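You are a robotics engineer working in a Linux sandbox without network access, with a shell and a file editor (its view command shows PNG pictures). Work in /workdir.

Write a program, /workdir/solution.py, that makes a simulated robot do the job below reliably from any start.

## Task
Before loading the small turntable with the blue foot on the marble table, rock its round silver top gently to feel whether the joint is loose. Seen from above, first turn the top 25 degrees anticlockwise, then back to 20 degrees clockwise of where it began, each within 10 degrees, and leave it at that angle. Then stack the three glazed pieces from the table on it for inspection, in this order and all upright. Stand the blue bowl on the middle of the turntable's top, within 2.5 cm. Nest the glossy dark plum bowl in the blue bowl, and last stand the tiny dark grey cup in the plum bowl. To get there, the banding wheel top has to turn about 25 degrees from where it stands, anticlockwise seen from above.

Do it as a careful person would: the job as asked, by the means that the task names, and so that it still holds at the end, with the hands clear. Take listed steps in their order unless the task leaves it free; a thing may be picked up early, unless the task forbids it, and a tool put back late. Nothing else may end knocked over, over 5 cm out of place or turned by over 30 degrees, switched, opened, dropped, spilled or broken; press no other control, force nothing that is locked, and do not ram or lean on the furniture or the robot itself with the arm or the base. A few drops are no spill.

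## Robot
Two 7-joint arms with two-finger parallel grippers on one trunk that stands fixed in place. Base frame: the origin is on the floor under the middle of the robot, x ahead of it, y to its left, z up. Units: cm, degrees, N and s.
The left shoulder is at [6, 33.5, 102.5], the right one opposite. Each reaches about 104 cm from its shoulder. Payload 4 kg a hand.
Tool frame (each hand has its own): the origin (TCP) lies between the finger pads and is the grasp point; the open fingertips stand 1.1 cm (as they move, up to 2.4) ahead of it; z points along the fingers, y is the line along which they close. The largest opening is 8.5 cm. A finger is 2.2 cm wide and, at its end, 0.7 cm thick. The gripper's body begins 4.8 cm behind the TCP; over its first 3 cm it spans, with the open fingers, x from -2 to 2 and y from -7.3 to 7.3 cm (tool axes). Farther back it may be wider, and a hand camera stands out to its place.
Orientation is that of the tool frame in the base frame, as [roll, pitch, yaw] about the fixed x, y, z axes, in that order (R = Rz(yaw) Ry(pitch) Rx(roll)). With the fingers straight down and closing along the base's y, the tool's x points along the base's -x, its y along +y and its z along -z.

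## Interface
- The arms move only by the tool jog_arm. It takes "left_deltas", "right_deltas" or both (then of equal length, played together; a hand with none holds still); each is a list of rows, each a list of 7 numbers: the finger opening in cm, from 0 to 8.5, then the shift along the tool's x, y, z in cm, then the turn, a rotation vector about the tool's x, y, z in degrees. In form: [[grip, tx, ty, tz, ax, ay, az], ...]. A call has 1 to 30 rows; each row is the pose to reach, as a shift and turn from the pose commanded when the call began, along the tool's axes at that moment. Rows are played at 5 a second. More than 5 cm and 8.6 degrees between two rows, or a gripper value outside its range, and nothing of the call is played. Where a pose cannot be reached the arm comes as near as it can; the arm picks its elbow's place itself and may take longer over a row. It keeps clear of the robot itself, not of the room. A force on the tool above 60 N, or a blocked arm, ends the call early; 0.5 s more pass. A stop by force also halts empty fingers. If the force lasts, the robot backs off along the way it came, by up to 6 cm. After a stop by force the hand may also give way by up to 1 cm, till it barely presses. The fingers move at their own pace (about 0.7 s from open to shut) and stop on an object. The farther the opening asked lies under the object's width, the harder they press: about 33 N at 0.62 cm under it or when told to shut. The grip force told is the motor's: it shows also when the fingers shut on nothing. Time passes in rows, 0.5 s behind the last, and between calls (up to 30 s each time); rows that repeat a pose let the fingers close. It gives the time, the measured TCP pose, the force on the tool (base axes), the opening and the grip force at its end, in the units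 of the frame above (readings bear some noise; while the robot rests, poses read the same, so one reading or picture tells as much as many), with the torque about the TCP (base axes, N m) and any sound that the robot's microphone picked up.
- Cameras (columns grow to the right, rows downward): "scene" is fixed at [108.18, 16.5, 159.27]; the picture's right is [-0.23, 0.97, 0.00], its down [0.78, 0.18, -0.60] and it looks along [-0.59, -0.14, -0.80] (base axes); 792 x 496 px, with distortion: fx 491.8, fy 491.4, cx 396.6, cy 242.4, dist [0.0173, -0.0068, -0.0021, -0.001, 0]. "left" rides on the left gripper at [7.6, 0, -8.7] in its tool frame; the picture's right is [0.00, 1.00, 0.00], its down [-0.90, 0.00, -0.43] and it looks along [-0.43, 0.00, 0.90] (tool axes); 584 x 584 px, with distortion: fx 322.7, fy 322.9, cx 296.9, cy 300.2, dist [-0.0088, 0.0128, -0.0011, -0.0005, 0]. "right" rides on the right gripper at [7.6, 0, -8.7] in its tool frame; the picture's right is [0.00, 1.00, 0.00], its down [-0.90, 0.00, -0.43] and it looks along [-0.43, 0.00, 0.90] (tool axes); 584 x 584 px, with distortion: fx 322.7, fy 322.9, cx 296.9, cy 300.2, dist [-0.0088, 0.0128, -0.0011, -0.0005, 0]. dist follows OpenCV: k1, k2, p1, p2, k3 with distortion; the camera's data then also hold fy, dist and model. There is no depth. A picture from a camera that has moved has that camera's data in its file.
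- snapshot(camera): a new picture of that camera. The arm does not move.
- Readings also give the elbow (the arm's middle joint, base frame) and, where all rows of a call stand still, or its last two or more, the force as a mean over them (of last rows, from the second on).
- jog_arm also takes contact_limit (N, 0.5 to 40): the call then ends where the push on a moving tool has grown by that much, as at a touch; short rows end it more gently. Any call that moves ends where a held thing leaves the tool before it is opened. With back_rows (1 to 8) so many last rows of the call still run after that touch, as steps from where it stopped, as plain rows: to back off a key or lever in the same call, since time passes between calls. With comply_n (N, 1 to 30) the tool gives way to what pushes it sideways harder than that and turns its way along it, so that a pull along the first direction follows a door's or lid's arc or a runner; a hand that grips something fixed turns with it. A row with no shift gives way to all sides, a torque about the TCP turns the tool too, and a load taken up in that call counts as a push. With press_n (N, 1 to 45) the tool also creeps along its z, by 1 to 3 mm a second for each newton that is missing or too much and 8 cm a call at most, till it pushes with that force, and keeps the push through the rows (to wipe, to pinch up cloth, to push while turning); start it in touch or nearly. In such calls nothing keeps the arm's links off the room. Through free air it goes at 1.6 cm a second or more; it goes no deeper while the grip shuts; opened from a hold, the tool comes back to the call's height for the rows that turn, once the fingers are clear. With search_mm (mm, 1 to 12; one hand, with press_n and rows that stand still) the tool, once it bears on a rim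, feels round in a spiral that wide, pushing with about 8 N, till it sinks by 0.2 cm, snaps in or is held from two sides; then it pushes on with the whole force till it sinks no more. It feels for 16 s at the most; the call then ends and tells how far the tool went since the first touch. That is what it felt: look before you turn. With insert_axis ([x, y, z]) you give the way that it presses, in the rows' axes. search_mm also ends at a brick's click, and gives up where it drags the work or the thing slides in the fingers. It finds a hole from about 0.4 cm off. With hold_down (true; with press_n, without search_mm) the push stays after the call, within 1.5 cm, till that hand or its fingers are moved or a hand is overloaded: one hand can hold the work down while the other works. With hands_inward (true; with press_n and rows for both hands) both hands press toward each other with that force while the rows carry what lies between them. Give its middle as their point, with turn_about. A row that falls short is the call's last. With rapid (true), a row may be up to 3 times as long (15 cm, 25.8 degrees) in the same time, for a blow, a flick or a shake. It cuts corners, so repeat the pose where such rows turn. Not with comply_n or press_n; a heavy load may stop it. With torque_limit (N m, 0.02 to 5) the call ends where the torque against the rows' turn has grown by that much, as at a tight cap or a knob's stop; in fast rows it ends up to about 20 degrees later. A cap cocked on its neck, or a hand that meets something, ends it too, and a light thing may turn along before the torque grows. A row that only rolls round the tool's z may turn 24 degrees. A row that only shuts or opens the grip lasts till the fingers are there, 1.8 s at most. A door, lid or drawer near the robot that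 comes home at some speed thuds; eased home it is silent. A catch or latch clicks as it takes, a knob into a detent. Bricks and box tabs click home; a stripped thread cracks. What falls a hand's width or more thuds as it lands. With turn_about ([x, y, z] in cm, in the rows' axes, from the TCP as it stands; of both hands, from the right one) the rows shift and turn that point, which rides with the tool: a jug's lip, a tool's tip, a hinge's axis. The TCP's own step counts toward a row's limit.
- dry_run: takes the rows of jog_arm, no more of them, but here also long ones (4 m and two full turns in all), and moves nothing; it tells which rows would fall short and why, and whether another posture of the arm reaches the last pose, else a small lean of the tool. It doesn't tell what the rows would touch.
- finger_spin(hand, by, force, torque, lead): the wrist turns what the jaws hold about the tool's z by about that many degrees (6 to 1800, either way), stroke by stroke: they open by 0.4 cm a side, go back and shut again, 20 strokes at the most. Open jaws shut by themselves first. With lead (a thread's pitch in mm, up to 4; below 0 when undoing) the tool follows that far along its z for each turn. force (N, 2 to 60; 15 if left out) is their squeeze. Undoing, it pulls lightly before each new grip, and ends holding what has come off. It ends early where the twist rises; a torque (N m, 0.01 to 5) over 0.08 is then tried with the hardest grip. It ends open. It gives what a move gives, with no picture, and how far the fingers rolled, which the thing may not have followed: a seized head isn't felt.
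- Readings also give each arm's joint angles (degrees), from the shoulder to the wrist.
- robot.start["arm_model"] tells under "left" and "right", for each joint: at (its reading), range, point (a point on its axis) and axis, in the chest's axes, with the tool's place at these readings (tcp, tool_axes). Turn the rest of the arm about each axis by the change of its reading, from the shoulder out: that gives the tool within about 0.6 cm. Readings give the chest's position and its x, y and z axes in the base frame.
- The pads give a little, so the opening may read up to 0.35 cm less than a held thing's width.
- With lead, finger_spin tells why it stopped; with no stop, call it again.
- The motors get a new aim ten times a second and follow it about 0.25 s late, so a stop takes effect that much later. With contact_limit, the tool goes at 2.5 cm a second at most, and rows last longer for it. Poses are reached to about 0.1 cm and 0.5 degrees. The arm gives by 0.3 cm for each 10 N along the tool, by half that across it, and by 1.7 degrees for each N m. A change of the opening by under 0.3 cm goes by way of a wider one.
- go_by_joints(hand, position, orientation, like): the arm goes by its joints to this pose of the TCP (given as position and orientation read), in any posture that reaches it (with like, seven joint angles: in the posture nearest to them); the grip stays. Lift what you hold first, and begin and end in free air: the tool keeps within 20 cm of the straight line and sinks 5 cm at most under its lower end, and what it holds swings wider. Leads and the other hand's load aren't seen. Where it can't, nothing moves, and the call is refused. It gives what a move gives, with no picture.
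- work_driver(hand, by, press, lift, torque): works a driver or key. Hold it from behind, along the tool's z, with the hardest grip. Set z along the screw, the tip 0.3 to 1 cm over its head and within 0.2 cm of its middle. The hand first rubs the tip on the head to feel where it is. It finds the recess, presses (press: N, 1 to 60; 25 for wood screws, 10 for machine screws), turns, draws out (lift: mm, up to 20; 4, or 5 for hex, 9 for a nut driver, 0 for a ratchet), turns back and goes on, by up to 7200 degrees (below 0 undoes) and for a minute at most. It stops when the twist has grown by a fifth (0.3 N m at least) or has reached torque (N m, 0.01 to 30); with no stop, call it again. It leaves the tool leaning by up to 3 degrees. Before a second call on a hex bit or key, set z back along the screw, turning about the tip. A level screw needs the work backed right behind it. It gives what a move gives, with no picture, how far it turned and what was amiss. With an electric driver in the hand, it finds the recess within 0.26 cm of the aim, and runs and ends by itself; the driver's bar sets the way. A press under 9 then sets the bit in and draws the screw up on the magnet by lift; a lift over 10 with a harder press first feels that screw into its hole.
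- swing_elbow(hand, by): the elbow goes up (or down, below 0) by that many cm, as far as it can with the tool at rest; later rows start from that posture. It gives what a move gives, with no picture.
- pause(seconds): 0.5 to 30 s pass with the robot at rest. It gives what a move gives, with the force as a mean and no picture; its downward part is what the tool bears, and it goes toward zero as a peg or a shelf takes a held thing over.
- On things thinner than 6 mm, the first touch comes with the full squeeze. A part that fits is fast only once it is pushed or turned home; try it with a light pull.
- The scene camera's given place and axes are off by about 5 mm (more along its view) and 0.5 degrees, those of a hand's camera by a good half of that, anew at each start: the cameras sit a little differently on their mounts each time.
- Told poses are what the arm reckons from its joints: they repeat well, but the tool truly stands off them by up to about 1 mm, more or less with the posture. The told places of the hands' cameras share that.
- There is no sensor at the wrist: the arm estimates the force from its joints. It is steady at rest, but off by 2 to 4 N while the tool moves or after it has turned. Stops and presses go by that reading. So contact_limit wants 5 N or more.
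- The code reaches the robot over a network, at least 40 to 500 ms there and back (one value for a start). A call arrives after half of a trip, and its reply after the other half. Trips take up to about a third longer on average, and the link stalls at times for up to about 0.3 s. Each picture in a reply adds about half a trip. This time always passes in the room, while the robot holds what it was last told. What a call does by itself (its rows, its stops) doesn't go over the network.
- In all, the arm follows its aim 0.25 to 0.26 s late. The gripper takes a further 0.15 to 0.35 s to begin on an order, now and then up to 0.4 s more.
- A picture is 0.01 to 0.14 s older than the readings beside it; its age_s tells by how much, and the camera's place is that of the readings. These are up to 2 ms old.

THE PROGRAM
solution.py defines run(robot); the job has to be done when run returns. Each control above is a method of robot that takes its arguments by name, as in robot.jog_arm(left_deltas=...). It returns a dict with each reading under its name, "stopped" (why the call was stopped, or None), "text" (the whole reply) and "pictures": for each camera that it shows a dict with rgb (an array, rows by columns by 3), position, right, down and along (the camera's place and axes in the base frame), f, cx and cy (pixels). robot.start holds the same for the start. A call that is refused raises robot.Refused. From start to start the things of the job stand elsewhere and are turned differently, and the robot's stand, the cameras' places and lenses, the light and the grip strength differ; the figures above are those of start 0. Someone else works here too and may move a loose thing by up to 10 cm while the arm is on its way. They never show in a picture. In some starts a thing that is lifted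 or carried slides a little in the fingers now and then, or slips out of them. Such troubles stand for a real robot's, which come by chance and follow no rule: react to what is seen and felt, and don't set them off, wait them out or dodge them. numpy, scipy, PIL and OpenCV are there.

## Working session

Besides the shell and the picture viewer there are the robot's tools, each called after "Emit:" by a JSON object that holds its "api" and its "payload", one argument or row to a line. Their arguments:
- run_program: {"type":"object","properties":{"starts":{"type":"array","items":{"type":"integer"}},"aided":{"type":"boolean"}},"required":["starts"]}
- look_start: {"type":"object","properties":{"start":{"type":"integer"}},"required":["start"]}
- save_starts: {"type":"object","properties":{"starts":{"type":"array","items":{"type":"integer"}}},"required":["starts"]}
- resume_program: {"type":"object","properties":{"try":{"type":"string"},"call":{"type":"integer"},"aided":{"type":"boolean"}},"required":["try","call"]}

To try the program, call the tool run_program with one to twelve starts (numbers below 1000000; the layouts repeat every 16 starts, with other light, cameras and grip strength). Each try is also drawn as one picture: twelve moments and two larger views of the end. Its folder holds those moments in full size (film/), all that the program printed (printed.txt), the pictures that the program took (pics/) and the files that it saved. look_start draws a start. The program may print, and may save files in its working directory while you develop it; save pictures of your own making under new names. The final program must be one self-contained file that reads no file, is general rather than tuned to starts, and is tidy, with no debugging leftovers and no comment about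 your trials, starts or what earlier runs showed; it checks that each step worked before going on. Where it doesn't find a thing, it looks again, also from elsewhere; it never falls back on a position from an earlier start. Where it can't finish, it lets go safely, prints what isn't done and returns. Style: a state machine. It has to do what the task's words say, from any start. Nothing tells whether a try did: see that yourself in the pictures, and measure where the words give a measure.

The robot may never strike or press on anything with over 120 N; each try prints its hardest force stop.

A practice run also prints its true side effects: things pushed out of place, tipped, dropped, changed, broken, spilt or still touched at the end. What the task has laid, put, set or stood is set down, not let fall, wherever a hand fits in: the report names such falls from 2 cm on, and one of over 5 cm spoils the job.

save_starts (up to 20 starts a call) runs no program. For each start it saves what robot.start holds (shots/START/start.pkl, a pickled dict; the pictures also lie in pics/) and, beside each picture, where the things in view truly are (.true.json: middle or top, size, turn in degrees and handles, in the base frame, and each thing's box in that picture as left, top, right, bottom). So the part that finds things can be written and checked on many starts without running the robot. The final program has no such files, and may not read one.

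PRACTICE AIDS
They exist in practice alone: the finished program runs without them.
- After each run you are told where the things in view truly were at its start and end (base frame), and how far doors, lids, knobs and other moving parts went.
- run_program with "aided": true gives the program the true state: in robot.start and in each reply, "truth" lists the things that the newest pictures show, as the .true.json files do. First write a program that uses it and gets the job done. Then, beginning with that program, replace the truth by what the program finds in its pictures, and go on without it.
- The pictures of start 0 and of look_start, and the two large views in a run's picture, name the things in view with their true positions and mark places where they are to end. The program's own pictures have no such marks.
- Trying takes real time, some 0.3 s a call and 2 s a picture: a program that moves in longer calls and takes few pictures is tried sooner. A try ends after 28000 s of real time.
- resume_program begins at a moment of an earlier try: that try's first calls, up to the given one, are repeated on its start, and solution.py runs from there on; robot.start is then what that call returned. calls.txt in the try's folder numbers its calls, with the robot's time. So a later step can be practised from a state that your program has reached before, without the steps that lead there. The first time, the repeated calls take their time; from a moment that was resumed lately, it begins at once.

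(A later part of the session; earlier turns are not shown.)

View /workdir/v/sc0.png

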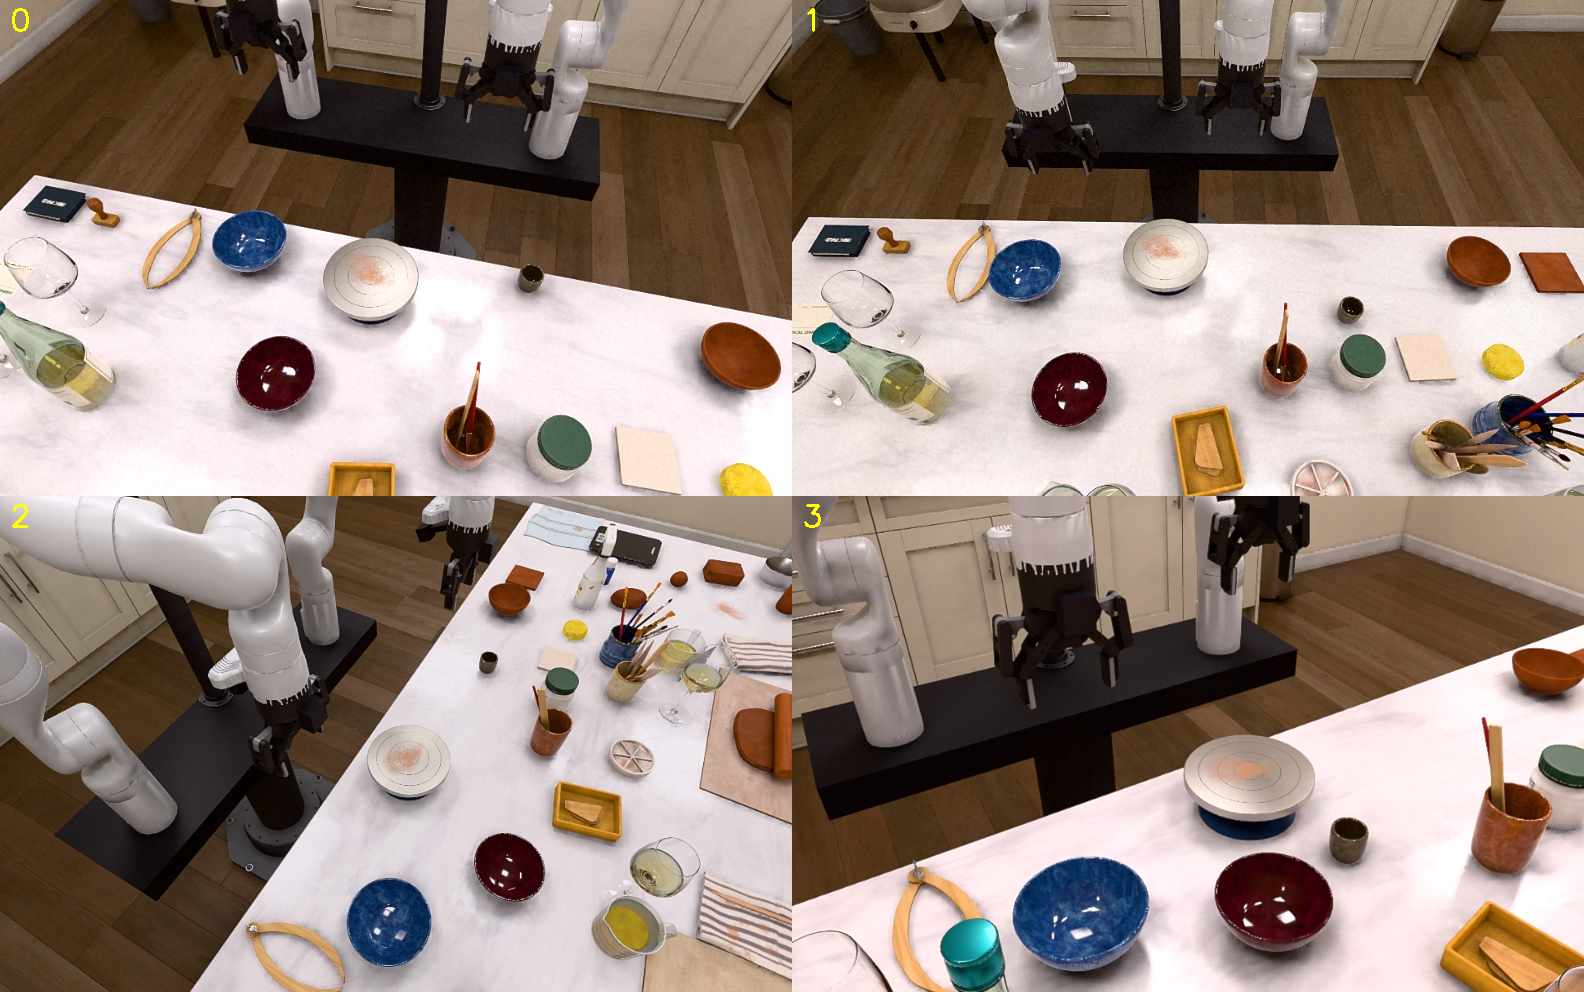

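View /workdir/v/sc1.png

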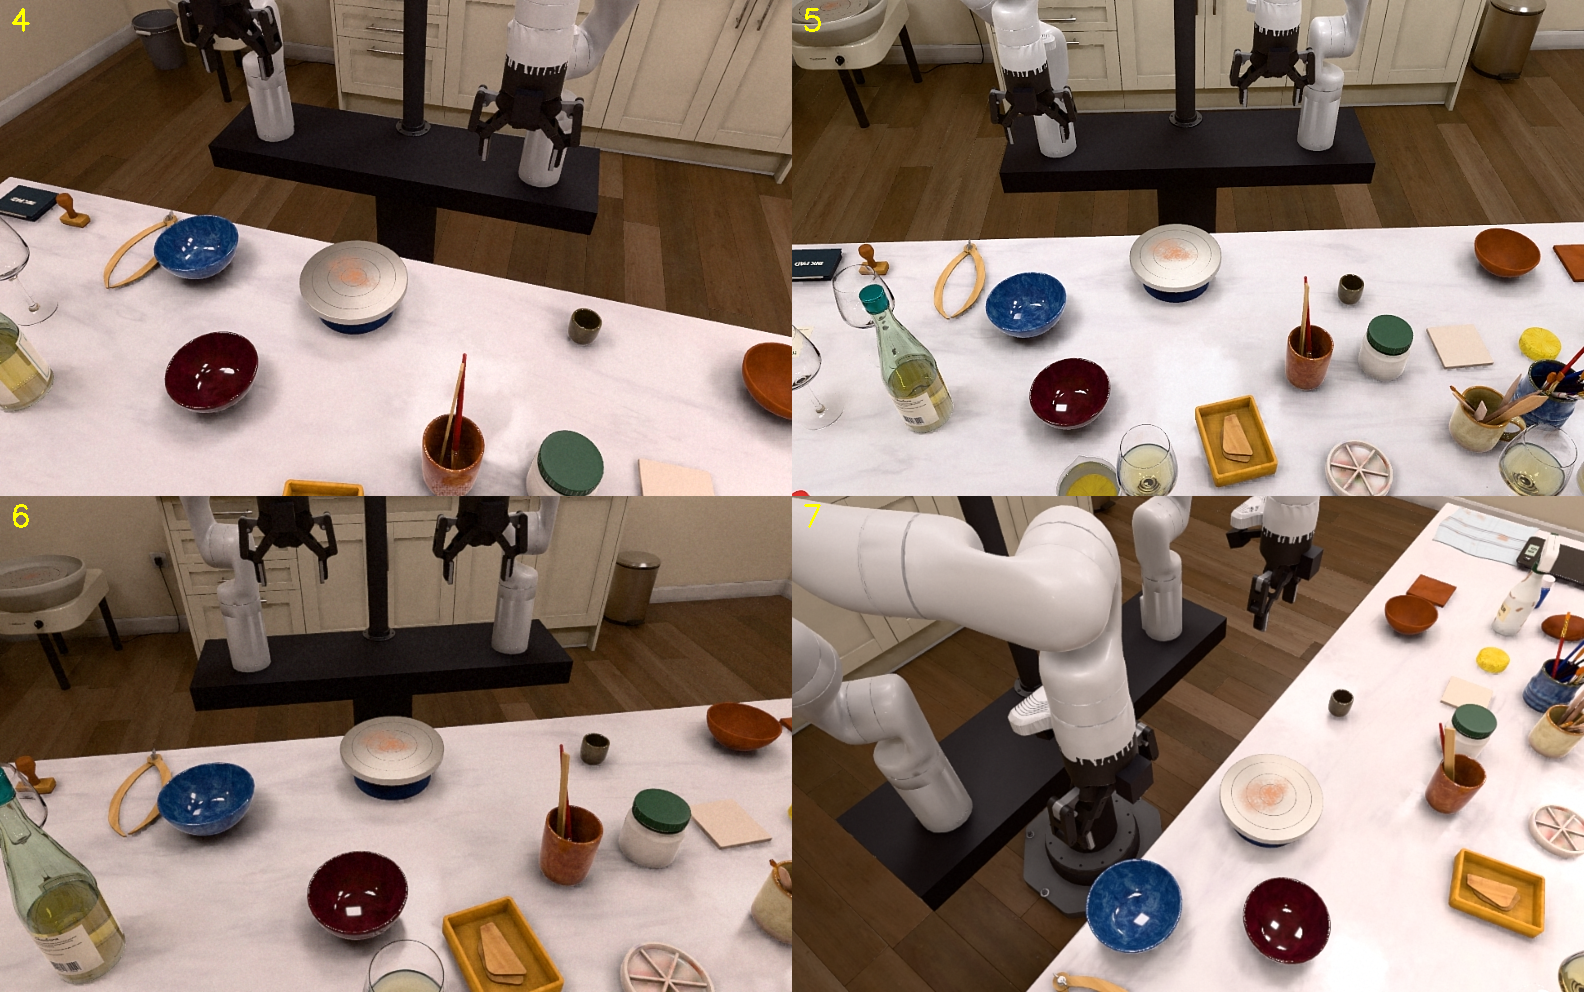

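View /workdir/v/sc2.png

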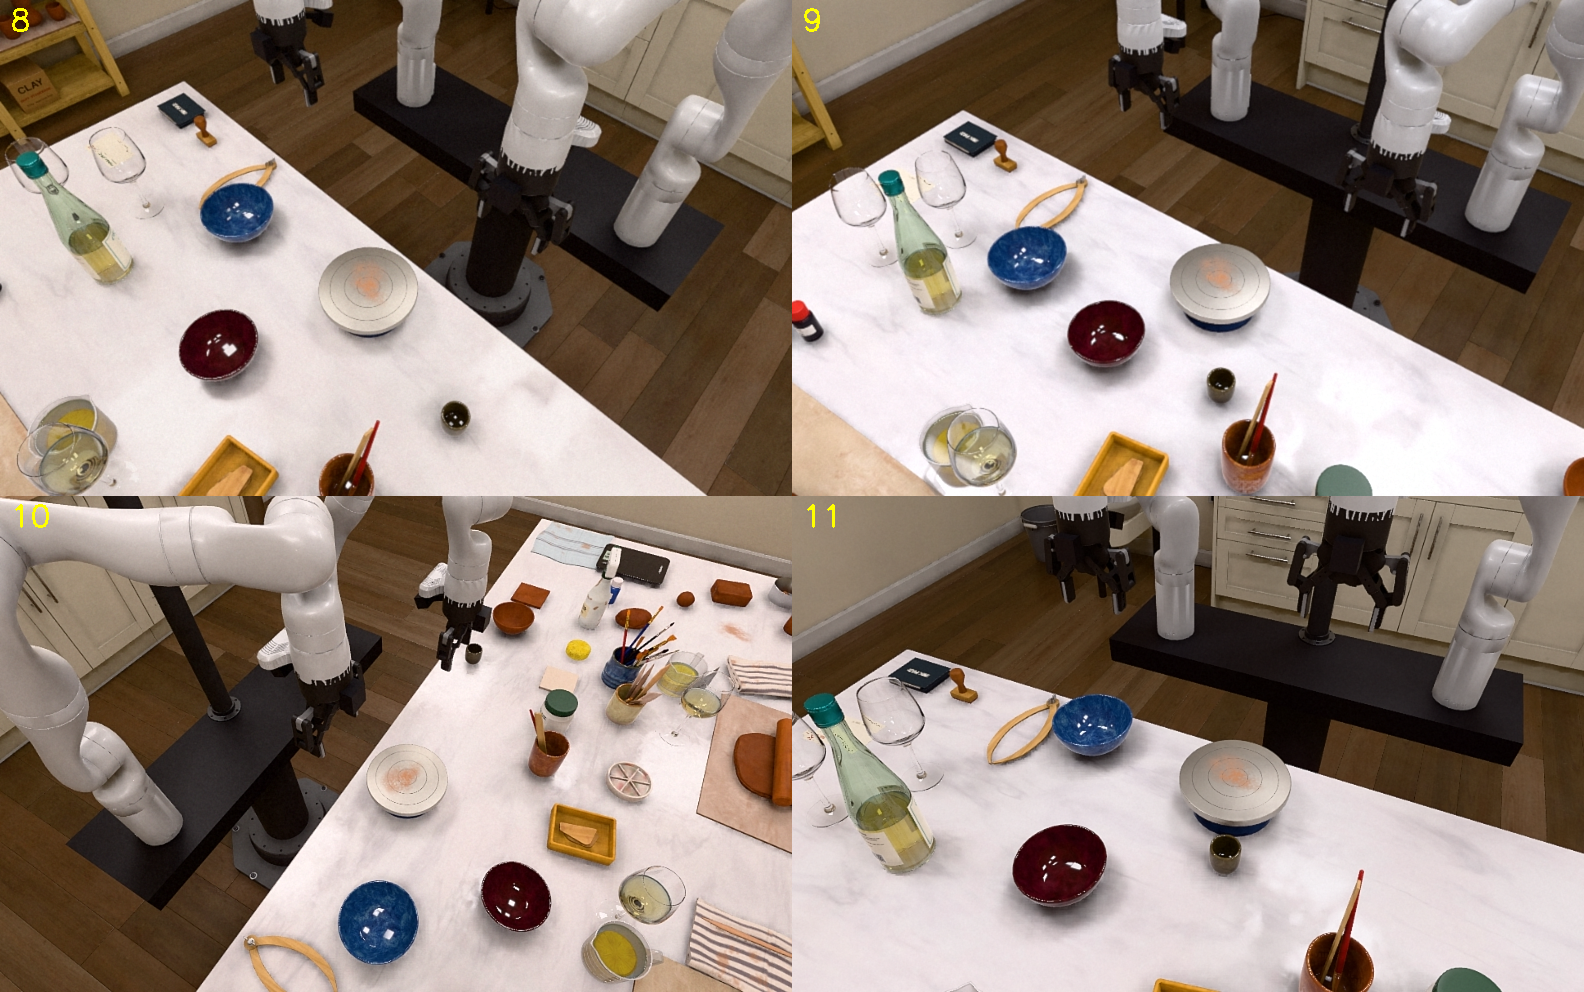

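View /workdir/v/sc3.png

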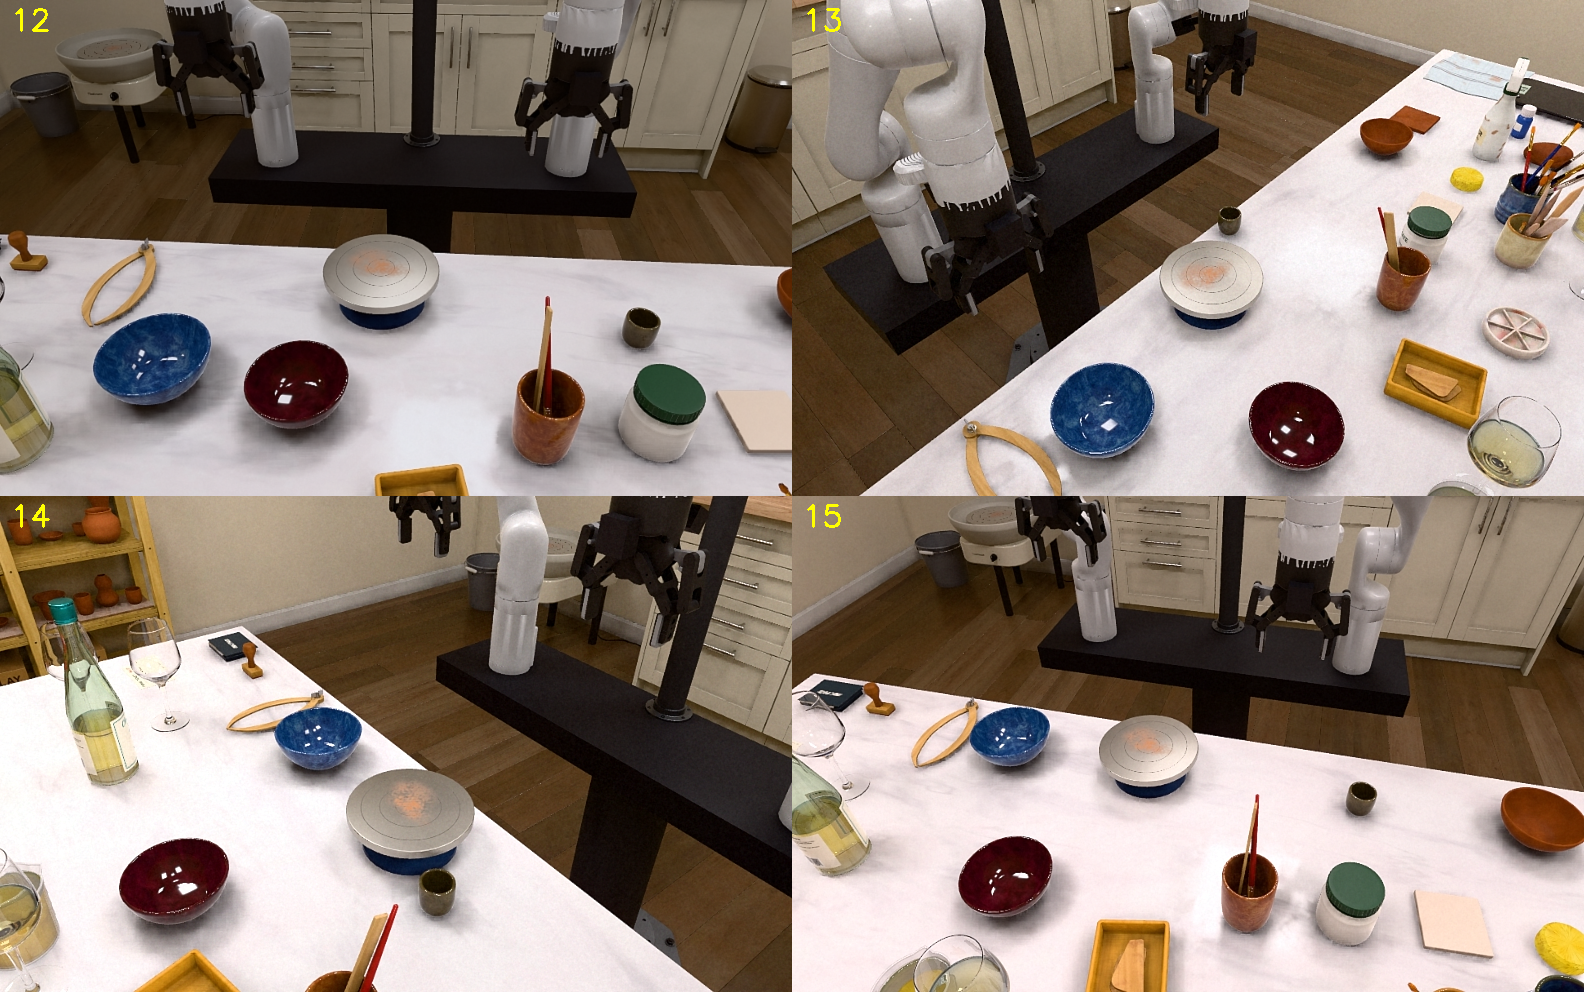

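```bash
cd /workdir; python3 -c "
import json,glob
for s in range(20):
    T={}
    print('---',s)
    for c in ['scene','left','right']:
        for t in json.load(open(f'shots/{s}/pics/000_{c}.true.json'))['things']:
            t.pop('box',None)
            T[json.dumps(t)]=t
    for t in T.values():
        if 'calliper' in t['name']: 
            if t['name']!='wooden callipers': continue
        print('  ',t['name'],t.get('centre',t.get('top')),t.get('size'),t.get('yaw'),t.get('foot_top_z'),t.get('handles',''),t.get('now',''))
"
```

```text
--- 0
   banding wheel top [60.0, 1.0, 81.7] None None None [[51.2, 1.0, 81.8]] 90.0
   glazed bowl [56.8, -25.0, 79.1] [14.6, 13.9, 6.3] -97.0 [76.0, 82.3]  
   banding wheel plate [60.0, 1.0, 82.4] [12.4, 12.4] 180.0 None  
   glazed bowl [81.7, -9.6, 78.8] [13.1, 12.5, 5.7] -121.0 [76.0, 81.7]  
   glazed bowl [56.8, -25.0, 76.6] [5.4, 5.4] -97.0 None  
   glazed cup [51.1, 31.0, 78.3] [4.8, 4.6, 4.6] 139.0 [76.0, 80.6]  
   plum bowl [81.7, -9.6, 76.6] [4.9, 4.9] -121.0 None  
   banding wheel [60.0, 1.0, 78.1] [14.0, 14.0, 4.2] 90.0 [76.0, 80.2]  
   wooden callipers [59.3, -43.8, 76.9] [20.3, 6.1, 1.8] 180.0 [76.0, 77.8]  
--- 1
   banding wheel top [55.0, 1.0, 81.7] None None None [[46.2, 1.0, 81.8]] 90.0
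   glazed bowl [59.3, -27.8, 79.1] [14.6, 13.9, 6.3] 166.0 [76.0, 82.3]  
   banding wheel plate [55.0, 1.0, 82.4] [12.4, 12.4] 180.0 None  
   glazed bowl [83.7, -14.6, 78.8] [13.1, 12.5, 5.7] 72.0 [76.0, 81.7]  
   glazed bowl [59.3, -27.8, 76.6] [5.4, 5.4] 166.0 None  
   glazed cup [66.3, 38.5, 78.3] [4.8, 4.6, 4.6] -79.0 [76.0, 80.6]  
   plum bowl [83.7, -14.6, 76.6] [4.9, 4.9] 72.0 None  
   banding wheel [55.0, 1.0, 78.1] [14.0, 14.0, 4.2] 90.0 [76.0, 80.2]  
   wooden callipers [54.3, -43.8, 76.9] [20.3, 6.1, 1.8] 180.0 [76.0, 77.8]  
   stirring stick [77.9, 22.0, 85.3] [1.6, 0.4, 18.0] -177.0 [76.6, 94.0]  
   lid [85.0, -41.0, 104.7] [3.3, 3.3, 2.4] -100.0 [103.5, 105.9]  
   glaze brush [77.1, 23.0, 85.4] [1.8, 0.9, 19.0] -174.0 [76.5, 94.3]  
   wine glass [72.0, -51.0, 85.7] [8.4, 8.2, 19.5] 180.0 [76.0, 95.5]  
   white wine bottle [85.0, -41.0, 90.8] [7.9, 7.9, 29.6] -100.0 [76.0, 105.6]  
--- 2
   banding wheel top [50.0, 1.0, 81.7] None None None [[41.2, 1.0, 81.8]] 90.0
   glazed bowl [62.0, -30.2, 79.1] [14.6, 13.9, 6.3] -91.0 [76.0, 82.3]  
   banding wheel plate [50.0, 1.0, 82.4] [12.4, 12.4] 180.0 None  
   glazed bowl [77.2, -11.1, 78.8] [13.1, 12.5, 5.7] 137.0 [76.0, 81.7]  
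   glazed bowl [62.0, -30.2, 76.6] [5.4, 5.4] -91.0 None  
   glazed cup [53.9, 40.4, 78.3] [4.8, 4.6, 4.6] -14.0 [76.0, 80.6]  
   plum bowl [77.2, -11.1, 76.6] [4.9, 4.9] 137.0 None  
   stirring stick [72.9, 22.0, 85.3] [1.6, 0.4, 18.0] -177.0 [76.6, 94.0]  
   glaze brush [72.1, 23.0, 85.4] [1.8, 0.9, 19.0] -174.0 [76.5, 94.3]  
   glaze jar lid [73.0, 37.0, 84.4] [7.5, 7.4, 1.5] -90.0 [83.6, 85.1]  
   banding wheel [50.0, 1.0, 78.1] [14.0, 14.0, 4.2] 90.0 [76.0, 80.2]  
   brush beaker [75.0, 23.0, 80.8] [7.6, 7.2, 9.5] -180.0 [76.0, 85.5]  
   glaze jar [73.0, 37.0, 80.4] [8.0, 8.0, 8.8] -90.0 [76.0, 84.8]  
   wooden callipers [49.3, -43.8, 76.9] [20.3, 6.1, 1.8] -180.0 [76.0, 77.8]  
--- 3
   banding wheel top [55.0, 6.0, 81.7] None None None [[46.2, 6.0, 81.8]] 90.0
   glazed bowl [65.0, -23.0, 79.1] [14.6, 13.9, 6.3] 180.0 [76.0, 82.3]  
   banding wheel plate [55.0, 6.0, 82.4] [12.4, 12.4] 180.0 None  
   glazed bowl [74.0, -4.0, 78.8] [13.1, 12.5, 5.7] -161.0 [76.0, 81.7]  
   glazed bowl [65.0, -23.0, 76.6] [5.4, 5.4] 180.0 None  
   glazed cup [69.6, 11.4, 78.3] [4.8, 4.6, 4.6] 52.0 [76.0, 80.6]  
   plum bowl [74.0, -4.0, 76.6] [4.9, 4.9] -161.0 None  
   banding wheel [55.0, 6.0, 78.1] [14.0, 14.0, 4.2] 90.0 [76.0, 80.2]  
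   wooden callipers [54.3, -38.8, 76.9] [20.3, 6.1, 1.8] 180.0 [76.0, 77.8]  
   wine glass [72.0, -46.0, 85.7] [8.4, 8.2, 19.5] 180.0 [76.0, 95.5]  
   lid [85.0, -36.0, 104.7] [3.3, 3.3, 2.4] -100.0 [103.5, 105.9]  
   white wine bottle [85.0, -36.0, 90.8] [7.9, 7.9, 29.6] -100.0 [76.0, 105.6]  
   stirring stick [77.9, 27.0, 85.3] [1.6, 0.4, 18.0] -177.0 [76.6, 94.0]  
   glaze brush [77.1, 28.0, 85.4] [1.8, 0.9, 19.0] -174.0 [76.5, 94.3]  
--- 4
   banding wheel top [55.0, 6.0, 81.7] None None None [[46.2, 6.0, 81.8]] 90.0
   glazed bowl [54.4, -24.0, 79.1] [14.6, 13.9, 6.3] -92.0 [76.0, 82.3]  
   banding wheel plate [55.0, 6.0, 82.4] [12.4, 12.4] 180.0 None  
   glazed bowl [76.8, -8.0, 78.8] [13.1, 12.5, 5.7] 43.0 [76.0, 81.7]  
   glazed bowl [54.4, -24.0, 76.6] [5.4, 5.4] -92.0 None  
   glazed cup [51.7, 43.9, 78.3] [4.8, 4.6, 4.6] -2.0 [76.0, 80.6]  
   plum bowl [76.8, -8.0, 76.6] [4.9, 4.9] 43.0 None  
   banding wheel [55.0, 6.0, 78.1] [14.0, 14.0, 4.2] 90.0 [76.0, 80.2]  
   stirring stick [77.9, 27.0, 85.3] [1.6, 0.4, 18.0] -177.0 [76.6, 94.0]  
   glaze brush [77.1, 28.0, 85.4] [1.8, 0.9, 19.0] -174.0 [76.5, 94.3]  
   glaze jar lid [78.0, 42.0, 84.4] [7.5, 7.4, 1.5] -90.0 [83.6, 85.1]  
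   brush beaker [80.0, 28.0, 80.8] [7.6, 7.2, 9.5] 180.0 [76.0, 85.5]  
   glaze jar [78.0, 42.0, 80.4] [8.0, 8.0, 8.8] -90.0 [76.0, 84.8]  
   wooden callipers [54.3, -38.8, 76.9] [20.3, 6.1, 1.8] 180.0 [76.0, 77.8]  
--- 5
   banding wheel top [55.0, -4.0, 81.7] None None None [[46.2, -4.0, 81.8]] 90.0
   glazed bowl [65.7, -31.6, 79.1] [14.6, 13.9, 6.3] -170.0 [76.0, 82.3]  
   banding wheel plate [55.0, -4.0, 82.4] [12.4, 12.4] 180.0 None  
   glazed bowl [85.2, -21.9, 78.8] [13.1, 12.5, 5.7] 56.0 [76.0, 81.7]  
   glazed bowl [65.7, -31.6, 76.6] [5.4, 5.4] -170.0 None  
   glazed cup [62.3, 29.5, 78.3] [4.8, 4.6, 4.6] -58.0 [76.0, 80.6]  
   plum bowl [85.2, -21.9, 76.6] [4.9, 4.9] 56.0 None  
   wooden callipers [54.3, -48.8, 76.9] [20.3, 6.1, 1.8] 180.0 [76.0, 77.8]  
   banding wheel [55.0, -4.0, 78.1] [14.0, 14.0, 4.2] 90.0 [76.0, 80.2]  
   wine glass [72.0, -56.0, 85.7] [8.4, 8.2, 19.5] 180.0 [76.0, 95.5]  
   stirring stick [77.9, 17.0, 85.3] [1.6, 0.4, 18.0] -177.0 [76.6, 94.0]  
   lid [85.0, -46.0, 104.7] [3.3, 3.3, 2.4] -100.0 [103.5, 105.9]  
   glaze brush [77.1, 18.0, 85.4] [1.8, 0.9, 19.0] -174.0 [76.5, 94.3]  
--- 6
   banding wheel top [55.0, -4.0, 81.7] None None None [[46.2, -4.0, 81.8]] 90.0
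   glazed bowl [62.4, -34.1, 79.1] [14.6, 13.9, 6.3] -6.0 [76.0, 82.3]  
   banding wheel plate [55.0, -4.0, 82.4] [12.4, 12.4] 180.0 None  
   glazed bowl [83.7, -12.1, 78.8] [13.1, 12.5, 5.7] -132.0 [76.0, 81.7]  
   glazed bowl [62.4, -34.1, 76.6] [5.4, 5.4] -6.0 None  
   glazed cup [56.3, 32.9, 78.3] [4.8, 4.6, 4.6] 157.0 [76.0, 80.6]  
   plum bowl [83.7, -12.1, 76.6] [4.9, 4.9] -132.0 None  
   banding wheel [55.0, -4.0, 78.1] [14.0, 14.0, 4.2] 90.0 [76.0, 80.2]  
   stirring stick [77.9, 17.0, 85.3] [1.6, 0.4, 18.0] -177.0 [76.6, 94.0]  
   glaze brush [77.1, 18.0, 85.4] [1.8, 0.9, 19.0] -174.0 [76.5, 94.3]  
--- 7
   banding wheel top [55.0, 1.0, 81.7] None None None [[46.2, 1.0, 81.8]] 90.0
   glazed bowl [48.2, -28.0, 79.1] [14.6, 13.9, 6.3] -83.0 [76.0, 82.3]  
   banding wheel plate [55.0, 1.0, 82.4] [12.4, 12.4] 180.0 None  
   glazed bowl [67.9, -16.1, 78.8] [13.1, 12.5, 5.7] -5.0 [76.0, 81.7]  
   glazed bowl [48.2, -28.0, 76.6] [5.4, 5.4] -83.0 None  
   glazed cup [54.2, 31.8, 78.3] [4.8, 4.6, 4.6] -112.0 [76.0, 80.6]  
   plum bowl [67.9, -16.1, 76.6] [4.9, 4.9] -5.0 None  
   wooden callipers [54.3, -43.8, 76.9] [20.3, 6.1, 1.8] 180.0 [76.0, 77.8]  
   banding wheel [55.0, 1.0, 78.1] [14.0, 14.0, 4.2] 90.0 [76.0, 80.2]  
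   wine glass [72.0, -51.0, 85.7] [8.4, 8.2, 19.5] 180.0 [76.0, 95.5]  
   stirring stick [77.9, 22.0, 85.3] [1.6, 0.4, 18.0] -177.0 [76.6, 94.0]  
   glaze brush [77.1, 23.0, 85.4] [1.8, 0.9, 19.0] -174.0 [76.5, 94.3]  
   rubber stamp [51.0, -60.0, 79.5] [5.0, 2.8, 7.1] -90.0 [76.0, 83.1]  
--- 8
   banding wheel top [60.0, 6.0, 81.7] None None None [[51.2, 6.0, 81.8]] 90.0
   glazed bowl [65.7, -26.5, 79.1] [14.6, 13.9, 6.3] -96.0 [76.0, 82.3]  
   banding wheel plate [60.0, 6.0, 82.4] [12.4, 12.4] 180.0 None  
   glazed bowl [85.1, -4.4, 78.8] [13.1, 12.5, 5.7] -41.0 [76.0, 81.7]  
   glazed bowl [65.7, -26.5, 76.6] [5.4, 5.4] -96.0 None  
   glazed cup [66.0, 32.1, 78.3] [4.8, 4.6, 4.6] -3.0 [76.0, 80.6]  
   plum bowl [85.1, -4.4, 76.6] [4.9, 4.9] -41.0 None  
   wooden callipers [59.3, -38.8, 76.9] [20.3, 6.1, 1.8] 180.0 [76.0, 77.8]  
   banding wheel [60.0, 6.0, 78.1] [14.0, 14.0, 4.2] 90.0 [76.0, 80.2]  
   stirring stick [82.9, 27.0, 85.3] [1.6, 0.4, 18.0] -177.0 [76.6, 94.0]  
   wine glass [77.0, -46.0, 85.7] [8.4, 8.2, 19.5] 180.0 [76.0, 95.5]  
   glaze brush [82.1, 28.0, 85.4] [1.8, 0.9, 19.0] -174.0 [76.5, 94.3]  
   rubber stamp [56.0, -55.0, 79.5] [5.0, 2.8, 7.1] -90.0 [76.0, 83.1]  
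   lid [90.0, -36.0, 104.7] [3.3, 3.3, 2.4] -100.0 [103.5, 105.9]  
--- 9
   banding wheel top [60.0, 1.0, 81.7] None None None [[51.2, 1.0, 81.8]] 90.0
   glazed bowl [75.6, -31.7, 79.1] [14.6, 13.9, 6.3] -88.0 [76.0, 82.3]  
   banding wheel plate [60.0, 1.0, 82.4] [12.4, 12.4] 180.0 None  
   glazed bowl [80.0, -8.5, 78.8] [13.1, 12.5, 5.7] -42.0 [76.0, 81.7]  
   glazed bowl [75.6, -31.7, 76.6] [5.4, 5.4] -88.0 None  
   glazed cup [76.0, 12.3, 78.3] [4.8, 4.6, 4.6] -156.0 [76.0, 80.6]  
   plum bowl [80.0, -8.5, 76.6] [4.9, 4.9] -42.0 None  
   wooden callipers [59.3, -43.8, 76.9] [20.3, 6.1, 1.8] 180.0 [76.0, 77.8]  
   banding wheel [60.0, 1.0, 78.1] [14.0, 14.0, 4.2] 90.0 [76.0, 80.2]  
   stirring stick [82.9, 22.0, 85.3] [1.6, 0.4, 18.0] -177.0 [76.6, 94.0]  
   glaze brush [82.1, 23.0, 85.4] [1.8, 0.9, 19.0] -174.0 [76.5, 94.3]  
   glaze jar lid [83.0, 37.0, 84.4] [7.5, 7.4, 1.5] -90.0 [83.6, 85.1]  
   wine glass [77.0, -51.0, 85.7] [8.4, 8.2, 19.5] 180.0 [76.0, 95.5]  
   brush beaker [85.0, 23.0, 80.8] [7.6, 7.2, 9.5] 180.0 [76.0, 85.5]  
--- 10
   banding wheel top [50.0, 1.0, 81.7] None None None [[41.2, 1.0, 81.8]] 90.0
   glazed bowl [60.0, -28.0, 79.1] [14.6, 13.9, 6.3] 180.0 [76.0, 82.3]  
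   banding wheel plate [50.0, 1.0, 82.4] [12.4, 12.4] 180.0 None  
   glazed bowl [80.1, -11.2, 78.8] [13.1, 12.5, 5.7] 36.0 [76.0, 81.7]  
   glazed bowl [60.0, -28.0, 76.6] [5.4, 5.4] 180.0 None  
   glazed cup [45.6, 48.4, 78.3] [4.8, 4.6, 4.6] 116.0 [76.0, 80.6]  
   plum bowl [80.1, -11.2, 76.6] [4.9, 4.9] 36.0 None  
   stirring stick [72.9, 22.0, 85.3] [1.6, 0.4, 18.0] -177.0 [76.6, 94.0]  
   glaze brush [72.1, 23.0, 85.4] [1.8, 0.9, 19.0] -174.0 [76.5, 94.3]  
   banding wheel [50.0, 1.0, 78.1] [14.0, 14.0, 4.2] 90.0 [76.0, 80.2]  
   glaze jar lid [73.0, 37.0, 84.4] [7.5, 7.4, 1.5] -90.0 [83.6, 85.1]  
   brush beaker [75.0, 23.0, 80.8] [7.6, 7.2, 9.5] 180.0 [76.0, 85.5]  
   glaze jar [73.0, 37.0, 80.4] [8.0, 8.0, 8.8] -90.0 [76.0, 84.8]  
   bisque tile [70.0, 52.0, 76.4] [9.0, 9.0, 0.9] -176.0 [76.0, 76.9]  
--- 11
   banding wheel top [55.0, 1.0, 81.7] None None None [[46.2, 1.0, 81.8]] 90.0
   glazed bowl [51.7, -27.9, 79.1] [14.6, 13.9, 6.3] -172.0 [76.0, 82.3]  
   banding wheel plate [55.0, 1.0, 82.4] [12.4, 12.4] 180.0 None  
   glazed bowl [79.5, -16.0, 78.8] [13.1, 12.5, 5.7] 156.0 [76.0, 81.7]  
   glazed bowl [51.7, -27.9, 76.6] [5.4, 5.4] -172.0 None  
   glazed cup [67.0, 4.2, 78.3] [4.8, 4.6, 4.6] -83.0 [76.0, 80.6]  
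   plum bowl [79.5, -16.0, 76.6] [4.9, 4.9] 156.0 None  
   wooden callipers [54.3, -43.8, 76.9] [20.3, 6.1, 1.8] 180.0 [76.0, 77.8]  
   banding wheel [55.0, 1.0, 78.1] [14.0, 14.0, 4.2] 90.0 [76.0, 80.2]  
   wine glass [72.0, -51.0, 85.7] [8.4, 8.2, 19.5] 180.0 [76.0, 95.5]  
   lid [85.0, -41.0, 104.7] [3.3, 3.3, 2.4] -100.0 [103.5, 105.9]  
   rubber stamp [51.0, -60.0, 79.5] [5.0, 2.8, 7.1] -90.0 [76.0, 83.1]  
   stirring stick [77.9, 22.0, 85.3] [1.6, 0.4, 18.0] -177.0 [76.6, 94.0]  
   glaze brush [77.1, 23.0, 85.4] [1.8, 0.9, 19.0] -174.0 [76.5, 94.3]  
--- 12
   banding wheel top [55.0, -4.0, 81.7] None None None [[46.2, -4.0, 81.8]] 90.0
   glazed bowl [74.0, -32.2, 79.1] [14.6, 13.9, 6.3] -8.0 [76.0, 82.3]  
   banding wheel plate [55.0, -4.0, 82.4] [12.4, 12.4] 180.0 None  
   glazed bowl [76.6, -12.7, 78.8] [13.1, 12.5, 5.7] -137.0 [76.0, 81.7]  
   glazed bowl [74.0, -32.2, 76.6] [5.4, 5.4] -8.0 None  
   glazed cup [61.6, 34.3, 78.3] [4.8, 4.6, 4.6] 85.0 [76.0, 80.6]  
   plum bowl [76.6, -12.7, 76.6] [4.9, 4.9] -137.0 None  
   stirring stick [77.9, 17.0, 85.3] [1.6, 0.4, 18.0] -177.0 [76.6, 94.0]  
   glaze brush [77.1, 18.0, 85.4] [1.8, 0.9, 19.0] -174.0 [76.5, 94.3]  
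   glaze jar lid [78.0, 32.0, 84.4] [7.5, 7.4, 1.5] -90.0 [83.6, 85.1]  
   wooden callipers [54.3, -48.8, 76.9] [20.3, 6.1, 1.8] 180.0 [76.0, 77.8]  
   banding wheel [55.0, -4.0, 78.1] [14.0, 14.0, 4.2] 90.0 [76.0, 80.2]  
   glaze jar [78.0, 32.0, 80.4] [8.0, 8.0, 8.8] -90.0 [76.0, 84.8]  
   brush beaker [80.0, 18.0, 80.8] [7.6, 7.2, 9.5] 180.0 [76.0, 85.5]  
--- 13
   banding wheel top [55.0, -4.0, 81.7] None None None [[46.2, -4.0, 81.8]] 90.0
   glazed bowl [59.8, -33.7, 79.1] [14.6, 13.9, 6.3] 1.0 [76.0, 82.3]  
   banding wheel plate [55.0, -4.0, 82.4] [12.4, 12.4] 180.0 None  
   glazed bowl [81.5, -17.6, 78.8] [13.1, 12.5, 5.7] -165.0 [76.0, 81.7]  
   glazed bowl [59.8, -33.7, 76.6] [5.4, 5.4] 1.0 None  
   glazed cup [45.6, 13.3, 78.3] [4.8, 4.6, 4.6] -118.0 [76.0, 80.6]  
   plum bowl [81.5, -17.6, 76.6] [4.9, 4.9] -165.0 None  
   wooden callipers [54.3, -48.8, 76.9] [20.3, 6.1, 1.8] -180.0 [76.0, 77.8]  
   wine glass [72.0, -56.0, 85.7] [8.4, 8.2, 19.5] -180.0 [76.0, 95.5]  
   banding wheel [55.0, -4.0, 78.1] [14.0, 14.0, 4.2] 90.0 [76.0, 80.2]  
   rubber stamp [51.0, -65.0, 79.5] [5.0, 2.8, 7.1] -90.0 [76.0, 83.1]  
   white wine bottle [85.0, -46.0, 90.8] [7.9, 7.9, 29.6] -100.0 [76.0, 105.6]  
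   stirring stick [77.9, 17.0, 85.3] [1.6, 0.4, 18.0] -177.0 [76.6, 94.0]  
   glaze brush [77.1, 18.0, 85.4] [1.8, 0.9, 19.0] -174.0 [76.5, 94.3]  
--- 14
   banding wheel top [60.0, 1.0, 81.7] None None None [[51.2, 1.0, 81.8]] 90.0
   glazed bowl [60.2, -24.2, 79.1] [14.6, 13.9, 6.3] -170.0 [76.0, 82.3]  
   banding wheel plate [60.0, 1.0, 82.4] [12.4, 12.4] 180.0 None  
   glazed bowl [90.9, -6.8, 78.8] [13.1, 12.5, 5.7] 84.0 [76.0, 81.7]  
   glazed bowl [60.2, -24.2, 76.6] [5.4, 5.4] -170.0 None  
   glazed cup [64.7, 12.9, 78.3] [4.8, 4.6, 4.6] 103.0 [76.0, 80.6]  
   plum bowl [90.9, -6.8, 76.6] [4.9, 4.9] 84.0 None  
   banding wheel [60.0, 1.0, 78.1] [14.0, 14.0, 4.2] 90.0 [76.0, 80.2]  
   wooden callipers [59.3, -43.8, 76.9] [20.3, 6.1, 1.8] 180.0 [76.0, 77.8]  
--- 15
   banding wheel top [55.0, -4.0, 81.7] None None None [[46.2, -4.0, 81.8]] 90.0
   glazed bowl [56.6, -30.7, 79.1] [14.6, 13.9, 6.3] -86.0 [76.0, 82.3]  
   banding wheel plate [55.0, -4.0, 82.4] [12.4, 12.4] 180.0 None  
   glazed bowl [84.9, -16.5, 78.8] [13.1, 12.5, 5.7] 153.0 [76.0, 81.7]  
   glazed bowl [56.6, -30.7, 76.6] [5.4, 5.4] -86.0 None  
   glazed cup [55.7, 34.1, 78.3] [4.8, 4.6, 4.6] 118.0 [76.0, 80.6]  
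   plum bowl [84.9, -16.5, 76.6] [4.9, 4.9] 153.0 None  
   stirring stick [77.9, 17.0, 85.3] [1.6, 0.4, 18.0] -177.0 [76.6, 94.0]  
   glaze brush [77.1, 18.0, 85.4] [1.8, 0.9, 19.0] -174.0 [76.5, 94.3]  
   banding wheel [55.0, -4.0, 78.1] [14.0, 14.0, 4.2] 90.0 [76.0, 80.2]  
   glaze jar lid [78.0, 32.0, 84.4] [7.5, 7.4, 1.5] -90.0 [83.6, 85.1]  
   brush beaker [80.0, 18.0, 80.8] [7.6, 7.2, 9.5] 180.0 [76.0, 85.5]  
   glaze jar [78.0, 32.0, 80.4] [8.0, 8.0, 8.8] -90.0 [76.0, 84.8]  
--- 16
   banding wheel top [60.0, 1.0, 81.7] None None None [[51.2, 1.0, 81.8]] 90.0
   glazed bowl [56.8, -25.0, 79.1] [14.6, 13.9, 6.3] -97.0 [76.0, 82.3]  
   banding wheel plate [60.0, 1.0, 82.4] [12.4, 12.4] 180.0 None  
   glazed bowl [81.7, -9.6, 78.8] [13.1, 12.5, 5.7] -121.0 [76.0, 81.7]  
   glazed bowl [56.8, -25.0, 76.6] [5.4, 5.4] -97.0 None  
   glazed cup [51.1, 31.0, 78.3] [4.8, 4.6, 4.6] 139.0 [76.0, 80.6]  
   plum bowl [81.7, -9.6, 76.6] [4.9, 4.9] -121.0 None  
   banding wheel [60.0, 1.0, 78.1] [14.0, 14.0, 4.2] 90.0 [76.0, 80.2]  
   stirring stick [82.9, 22.0, 85.3] [1.6, 0.4, 18.0] -177.0 [76.6, 94.0]  
   glaze brush [82.1, 23.0, 85.4] [1.8, 0.9, 19.0] -174.0 [76.5, 94.3]  
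   glaze jar lid [83.0, 37.0, 84.4] [7.5, 7.4, 1.5] -90.0 [83.6, 85.1]  
   brush beaker [85.0, 23.0, 80.8] [7.6, 7.2, 9.5] -180.0 [76.0, 85.5]  
   glaze jar [83.0, 37.0, 80.4] [8.0, 8.0, 8.8] -90.0 [76.0, 84.8]  
--- 17
   banding wheel top [55.0, 1.0, 81.7] None None None [[46.2, 1.0, 81.8]] 90.0
   glazed bowl [59.3, -27.8, 79.1] [14.6, 13.9, 6.3] 166.0 [76.0, 82.3]  
   banding wheel plate [55.0, 1.0, 82.4] [12.4, 12.4] 180.0 None  
   glazed bowl [83.7, -14.6, 78.8] [13.1, 12.5, 5.7] 72.0 [76.0, 81.7]  
   glazed bowl [59.3, -27.8, 76.6] [5.4, 5.4] 166.0 None  
   glazed cup [66.3, 38.5, 78.3] [4.8, 4.6, 4.6] -79.0 [76.0, 80.6]  
   plum bowl [83.7, -14.6, 76.6] [4.9, 4.9] 72.0 None  
   banding wheel [55.0, 1.0, 78.1] [14.0, 14.0, 4.2] 90.0 [76.0, 80.2]  
   wooden callipers [54.3, -43.8, 76.9] [20.3, 6.1, 1.8] 180.0 [76.0, 77.8]  
   wine glass [72.0, -51.0, 85.7] [8.4, 8.2, 19.5] 180.0 [76.0, 95.5]  
   stirring stick [77.9, 22.0, 85.3] [1.6, 0.4, 18.0] -177.0 [76.6, 94.0]  
   glaze brush [77.1, 23.0, 85.4] [1.8, 0.9, 19.0] -174.0 [76.5, 94.3]  
   white wine bottle [85.0, -41.0, 90.8] [7.9, 7.9, 29.6] -100.0 [76.0, 105.6]  
--- 18
   banding wheel top [50.0, 1.0, 81.7] None None None [[41.2, 1.0, 81.8]] 90.0
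   glazed bowl [62.0, -30.2, 79.1] [14.6, 13.9, 6.3] -91.0 [76.0, 82.3]  
   banding wheel plate [50.0, 1.0, 82.4] [12.4, 12.4] 180.0 None  
   glazed bowl [77.2, -11.1, 78.8] [13.1, 12.5, 5.7] 137.0 [76.0, 81.7]  
   glazed bowl [62.0, -30.2, 76.6] [5.4, 5.4] -91.0 None  
   glazed cup [53.9, 40.4, 78.3] [4.8, 4.6, 4.6] -14.0 [76.0, 80.6]  
   plum bowl [77.2, -11.1, 76.6] [4.9, 4.9] 137.0 None  
   wooden callipers [49.3, -43.8, 76.9] [20.3, 6.1, 1.8] 180.0 [76.0, 77.8]  
   banding wheel [50.0, 1.0, 78.1] [14.0, 14.0, 4.2] 90.0 [76.0, 80.2]  
   wine glass [67.0, -51.0, 85.7] [8.4, 8.2, 19.5] 180.0 [76.0, 95.5]  
   stirring stick [72.9, 22.0, 85.3] [1.6, 0.4, 18.0] -177.0 [76.6, 94.0]  
   white wine bottle [80.0, -41.0, 90.8] [7.9, 7.9, 29.6] -100.0 [76.0, 105.6]  
   glaze brush [72.1, 23.0, 85.4] [1.8, 0.9, 19.0] -174.0 [76.5, 94.3]  
   brush beaker [75.0, 23.0, 80.8] [7.6, 7.2, 9.5] 180.0 [76.0, 85.5]  
--- 19
   banding wheel top [55.0, 6.0, 81.7] None None None [[46.2, 6.0, 81.8]] 90.0
   glazed bowl [65.0, -23.0, 79.1] [14.6, 13.9, 6.3] 180.0 [76.0, 82.3]  
   banding wheel plate [55.0, 6.0, 82.4] [12.4, 12.4] 180.0 None  
   glazed bowl [74.0, -4.0, 78.8] [13.1, 12.5, 5.7] -161.0 [76.0, 81.7]  
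   glazed bowl [65.0, -23.0, 76.6] [5.4, 5.4] 180.0 None  
   glazed cup [69.6, 11.4, 78.3] [4.8, 4.6, 4.6] 52.0 [76.0, 80.6]  
   plum bowl [74.0, -4.0, 76.6] [4.9, 4.9] -161.0 None  
   wooden callipers [54.3, -38.8, 76.9] [20.3, 6.1, 1.8] 180.0 [76.0, 77.8]  
   banding wheel [55.0, 6.0, 78.1] [14.0, 14.0, 4.2] 90.0 [76.0, 80.2]  
   wine glass [72.0, -46.0, 85.7] [8.4, 8.2, 19.5] 180.0 [76.0, 95.5]  
   lid [85.0, -36.0, 104.7] [3.3, 3.3, 2.4] -100.0 [103.5, 105.9]  
   rubber stamp [51.0, -55.0, 79.5] [5.0, 2.8, 7.1] -90.0 [76.0, 83.1]  
   white wine bottle [85.0, -36.0, 90.8] [7.9, 7.9, 29.6] -100.0 [76.0, 105.6]  
   stirring stick [77.9, 27.0, 85.3] [1.6, 0.4, 18.0] -177.0 [76.6, 94.0]  
```

```bash
cd /workdir; python3 -c "
import pickle,cv2,numpy as np,json
ims=[]
for s in [2,3,10,13]:
    d=pickle.load(open(f'shots/{s}/start.pkl','rb'))
    ims.append(np.vstack([cv2.resize(d['pictures'][c]['rgb'][:,:,::-1],(450,450)) for c in ['left','right']]))
cv2.imwrite('v/h.png',np.hstack(ims))
rows=[]
for s in [3,14,12]:
    d=pickle.load(open(f'shots/{s}/start.pkl','rb'))
    im=d['pictures']['scene']['rgb'][:,:,::-1]
    r=[]
    for t in json.load(open(f'shots/{s}/pics/000_scene.true.json'))['things']:
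        if t['name'] in ('banding wheel top','glazed bowl','glazed cup') and 'box' in t:
            b=t['box'];cx=(b[0]+b[2])/2;cy=(b[1]+b[3])/2;h=max(b[2]-b[0],b[3]-b[1])*0.65
            if 'wheel' in t['name']: cy+=10
            M=np.array([[200/h,0,200-cx*200/h],[0,200/h,200-cy*200/h]])
            r.append(cv2.warpAffine(im,M,(400,400),flags=cv2.INTER_CUBIC))
    rows.append(np.hstack(r))
cv2.imwrite('v/z.png',np.vstack(rows))
"
```

```text
(no output)
```

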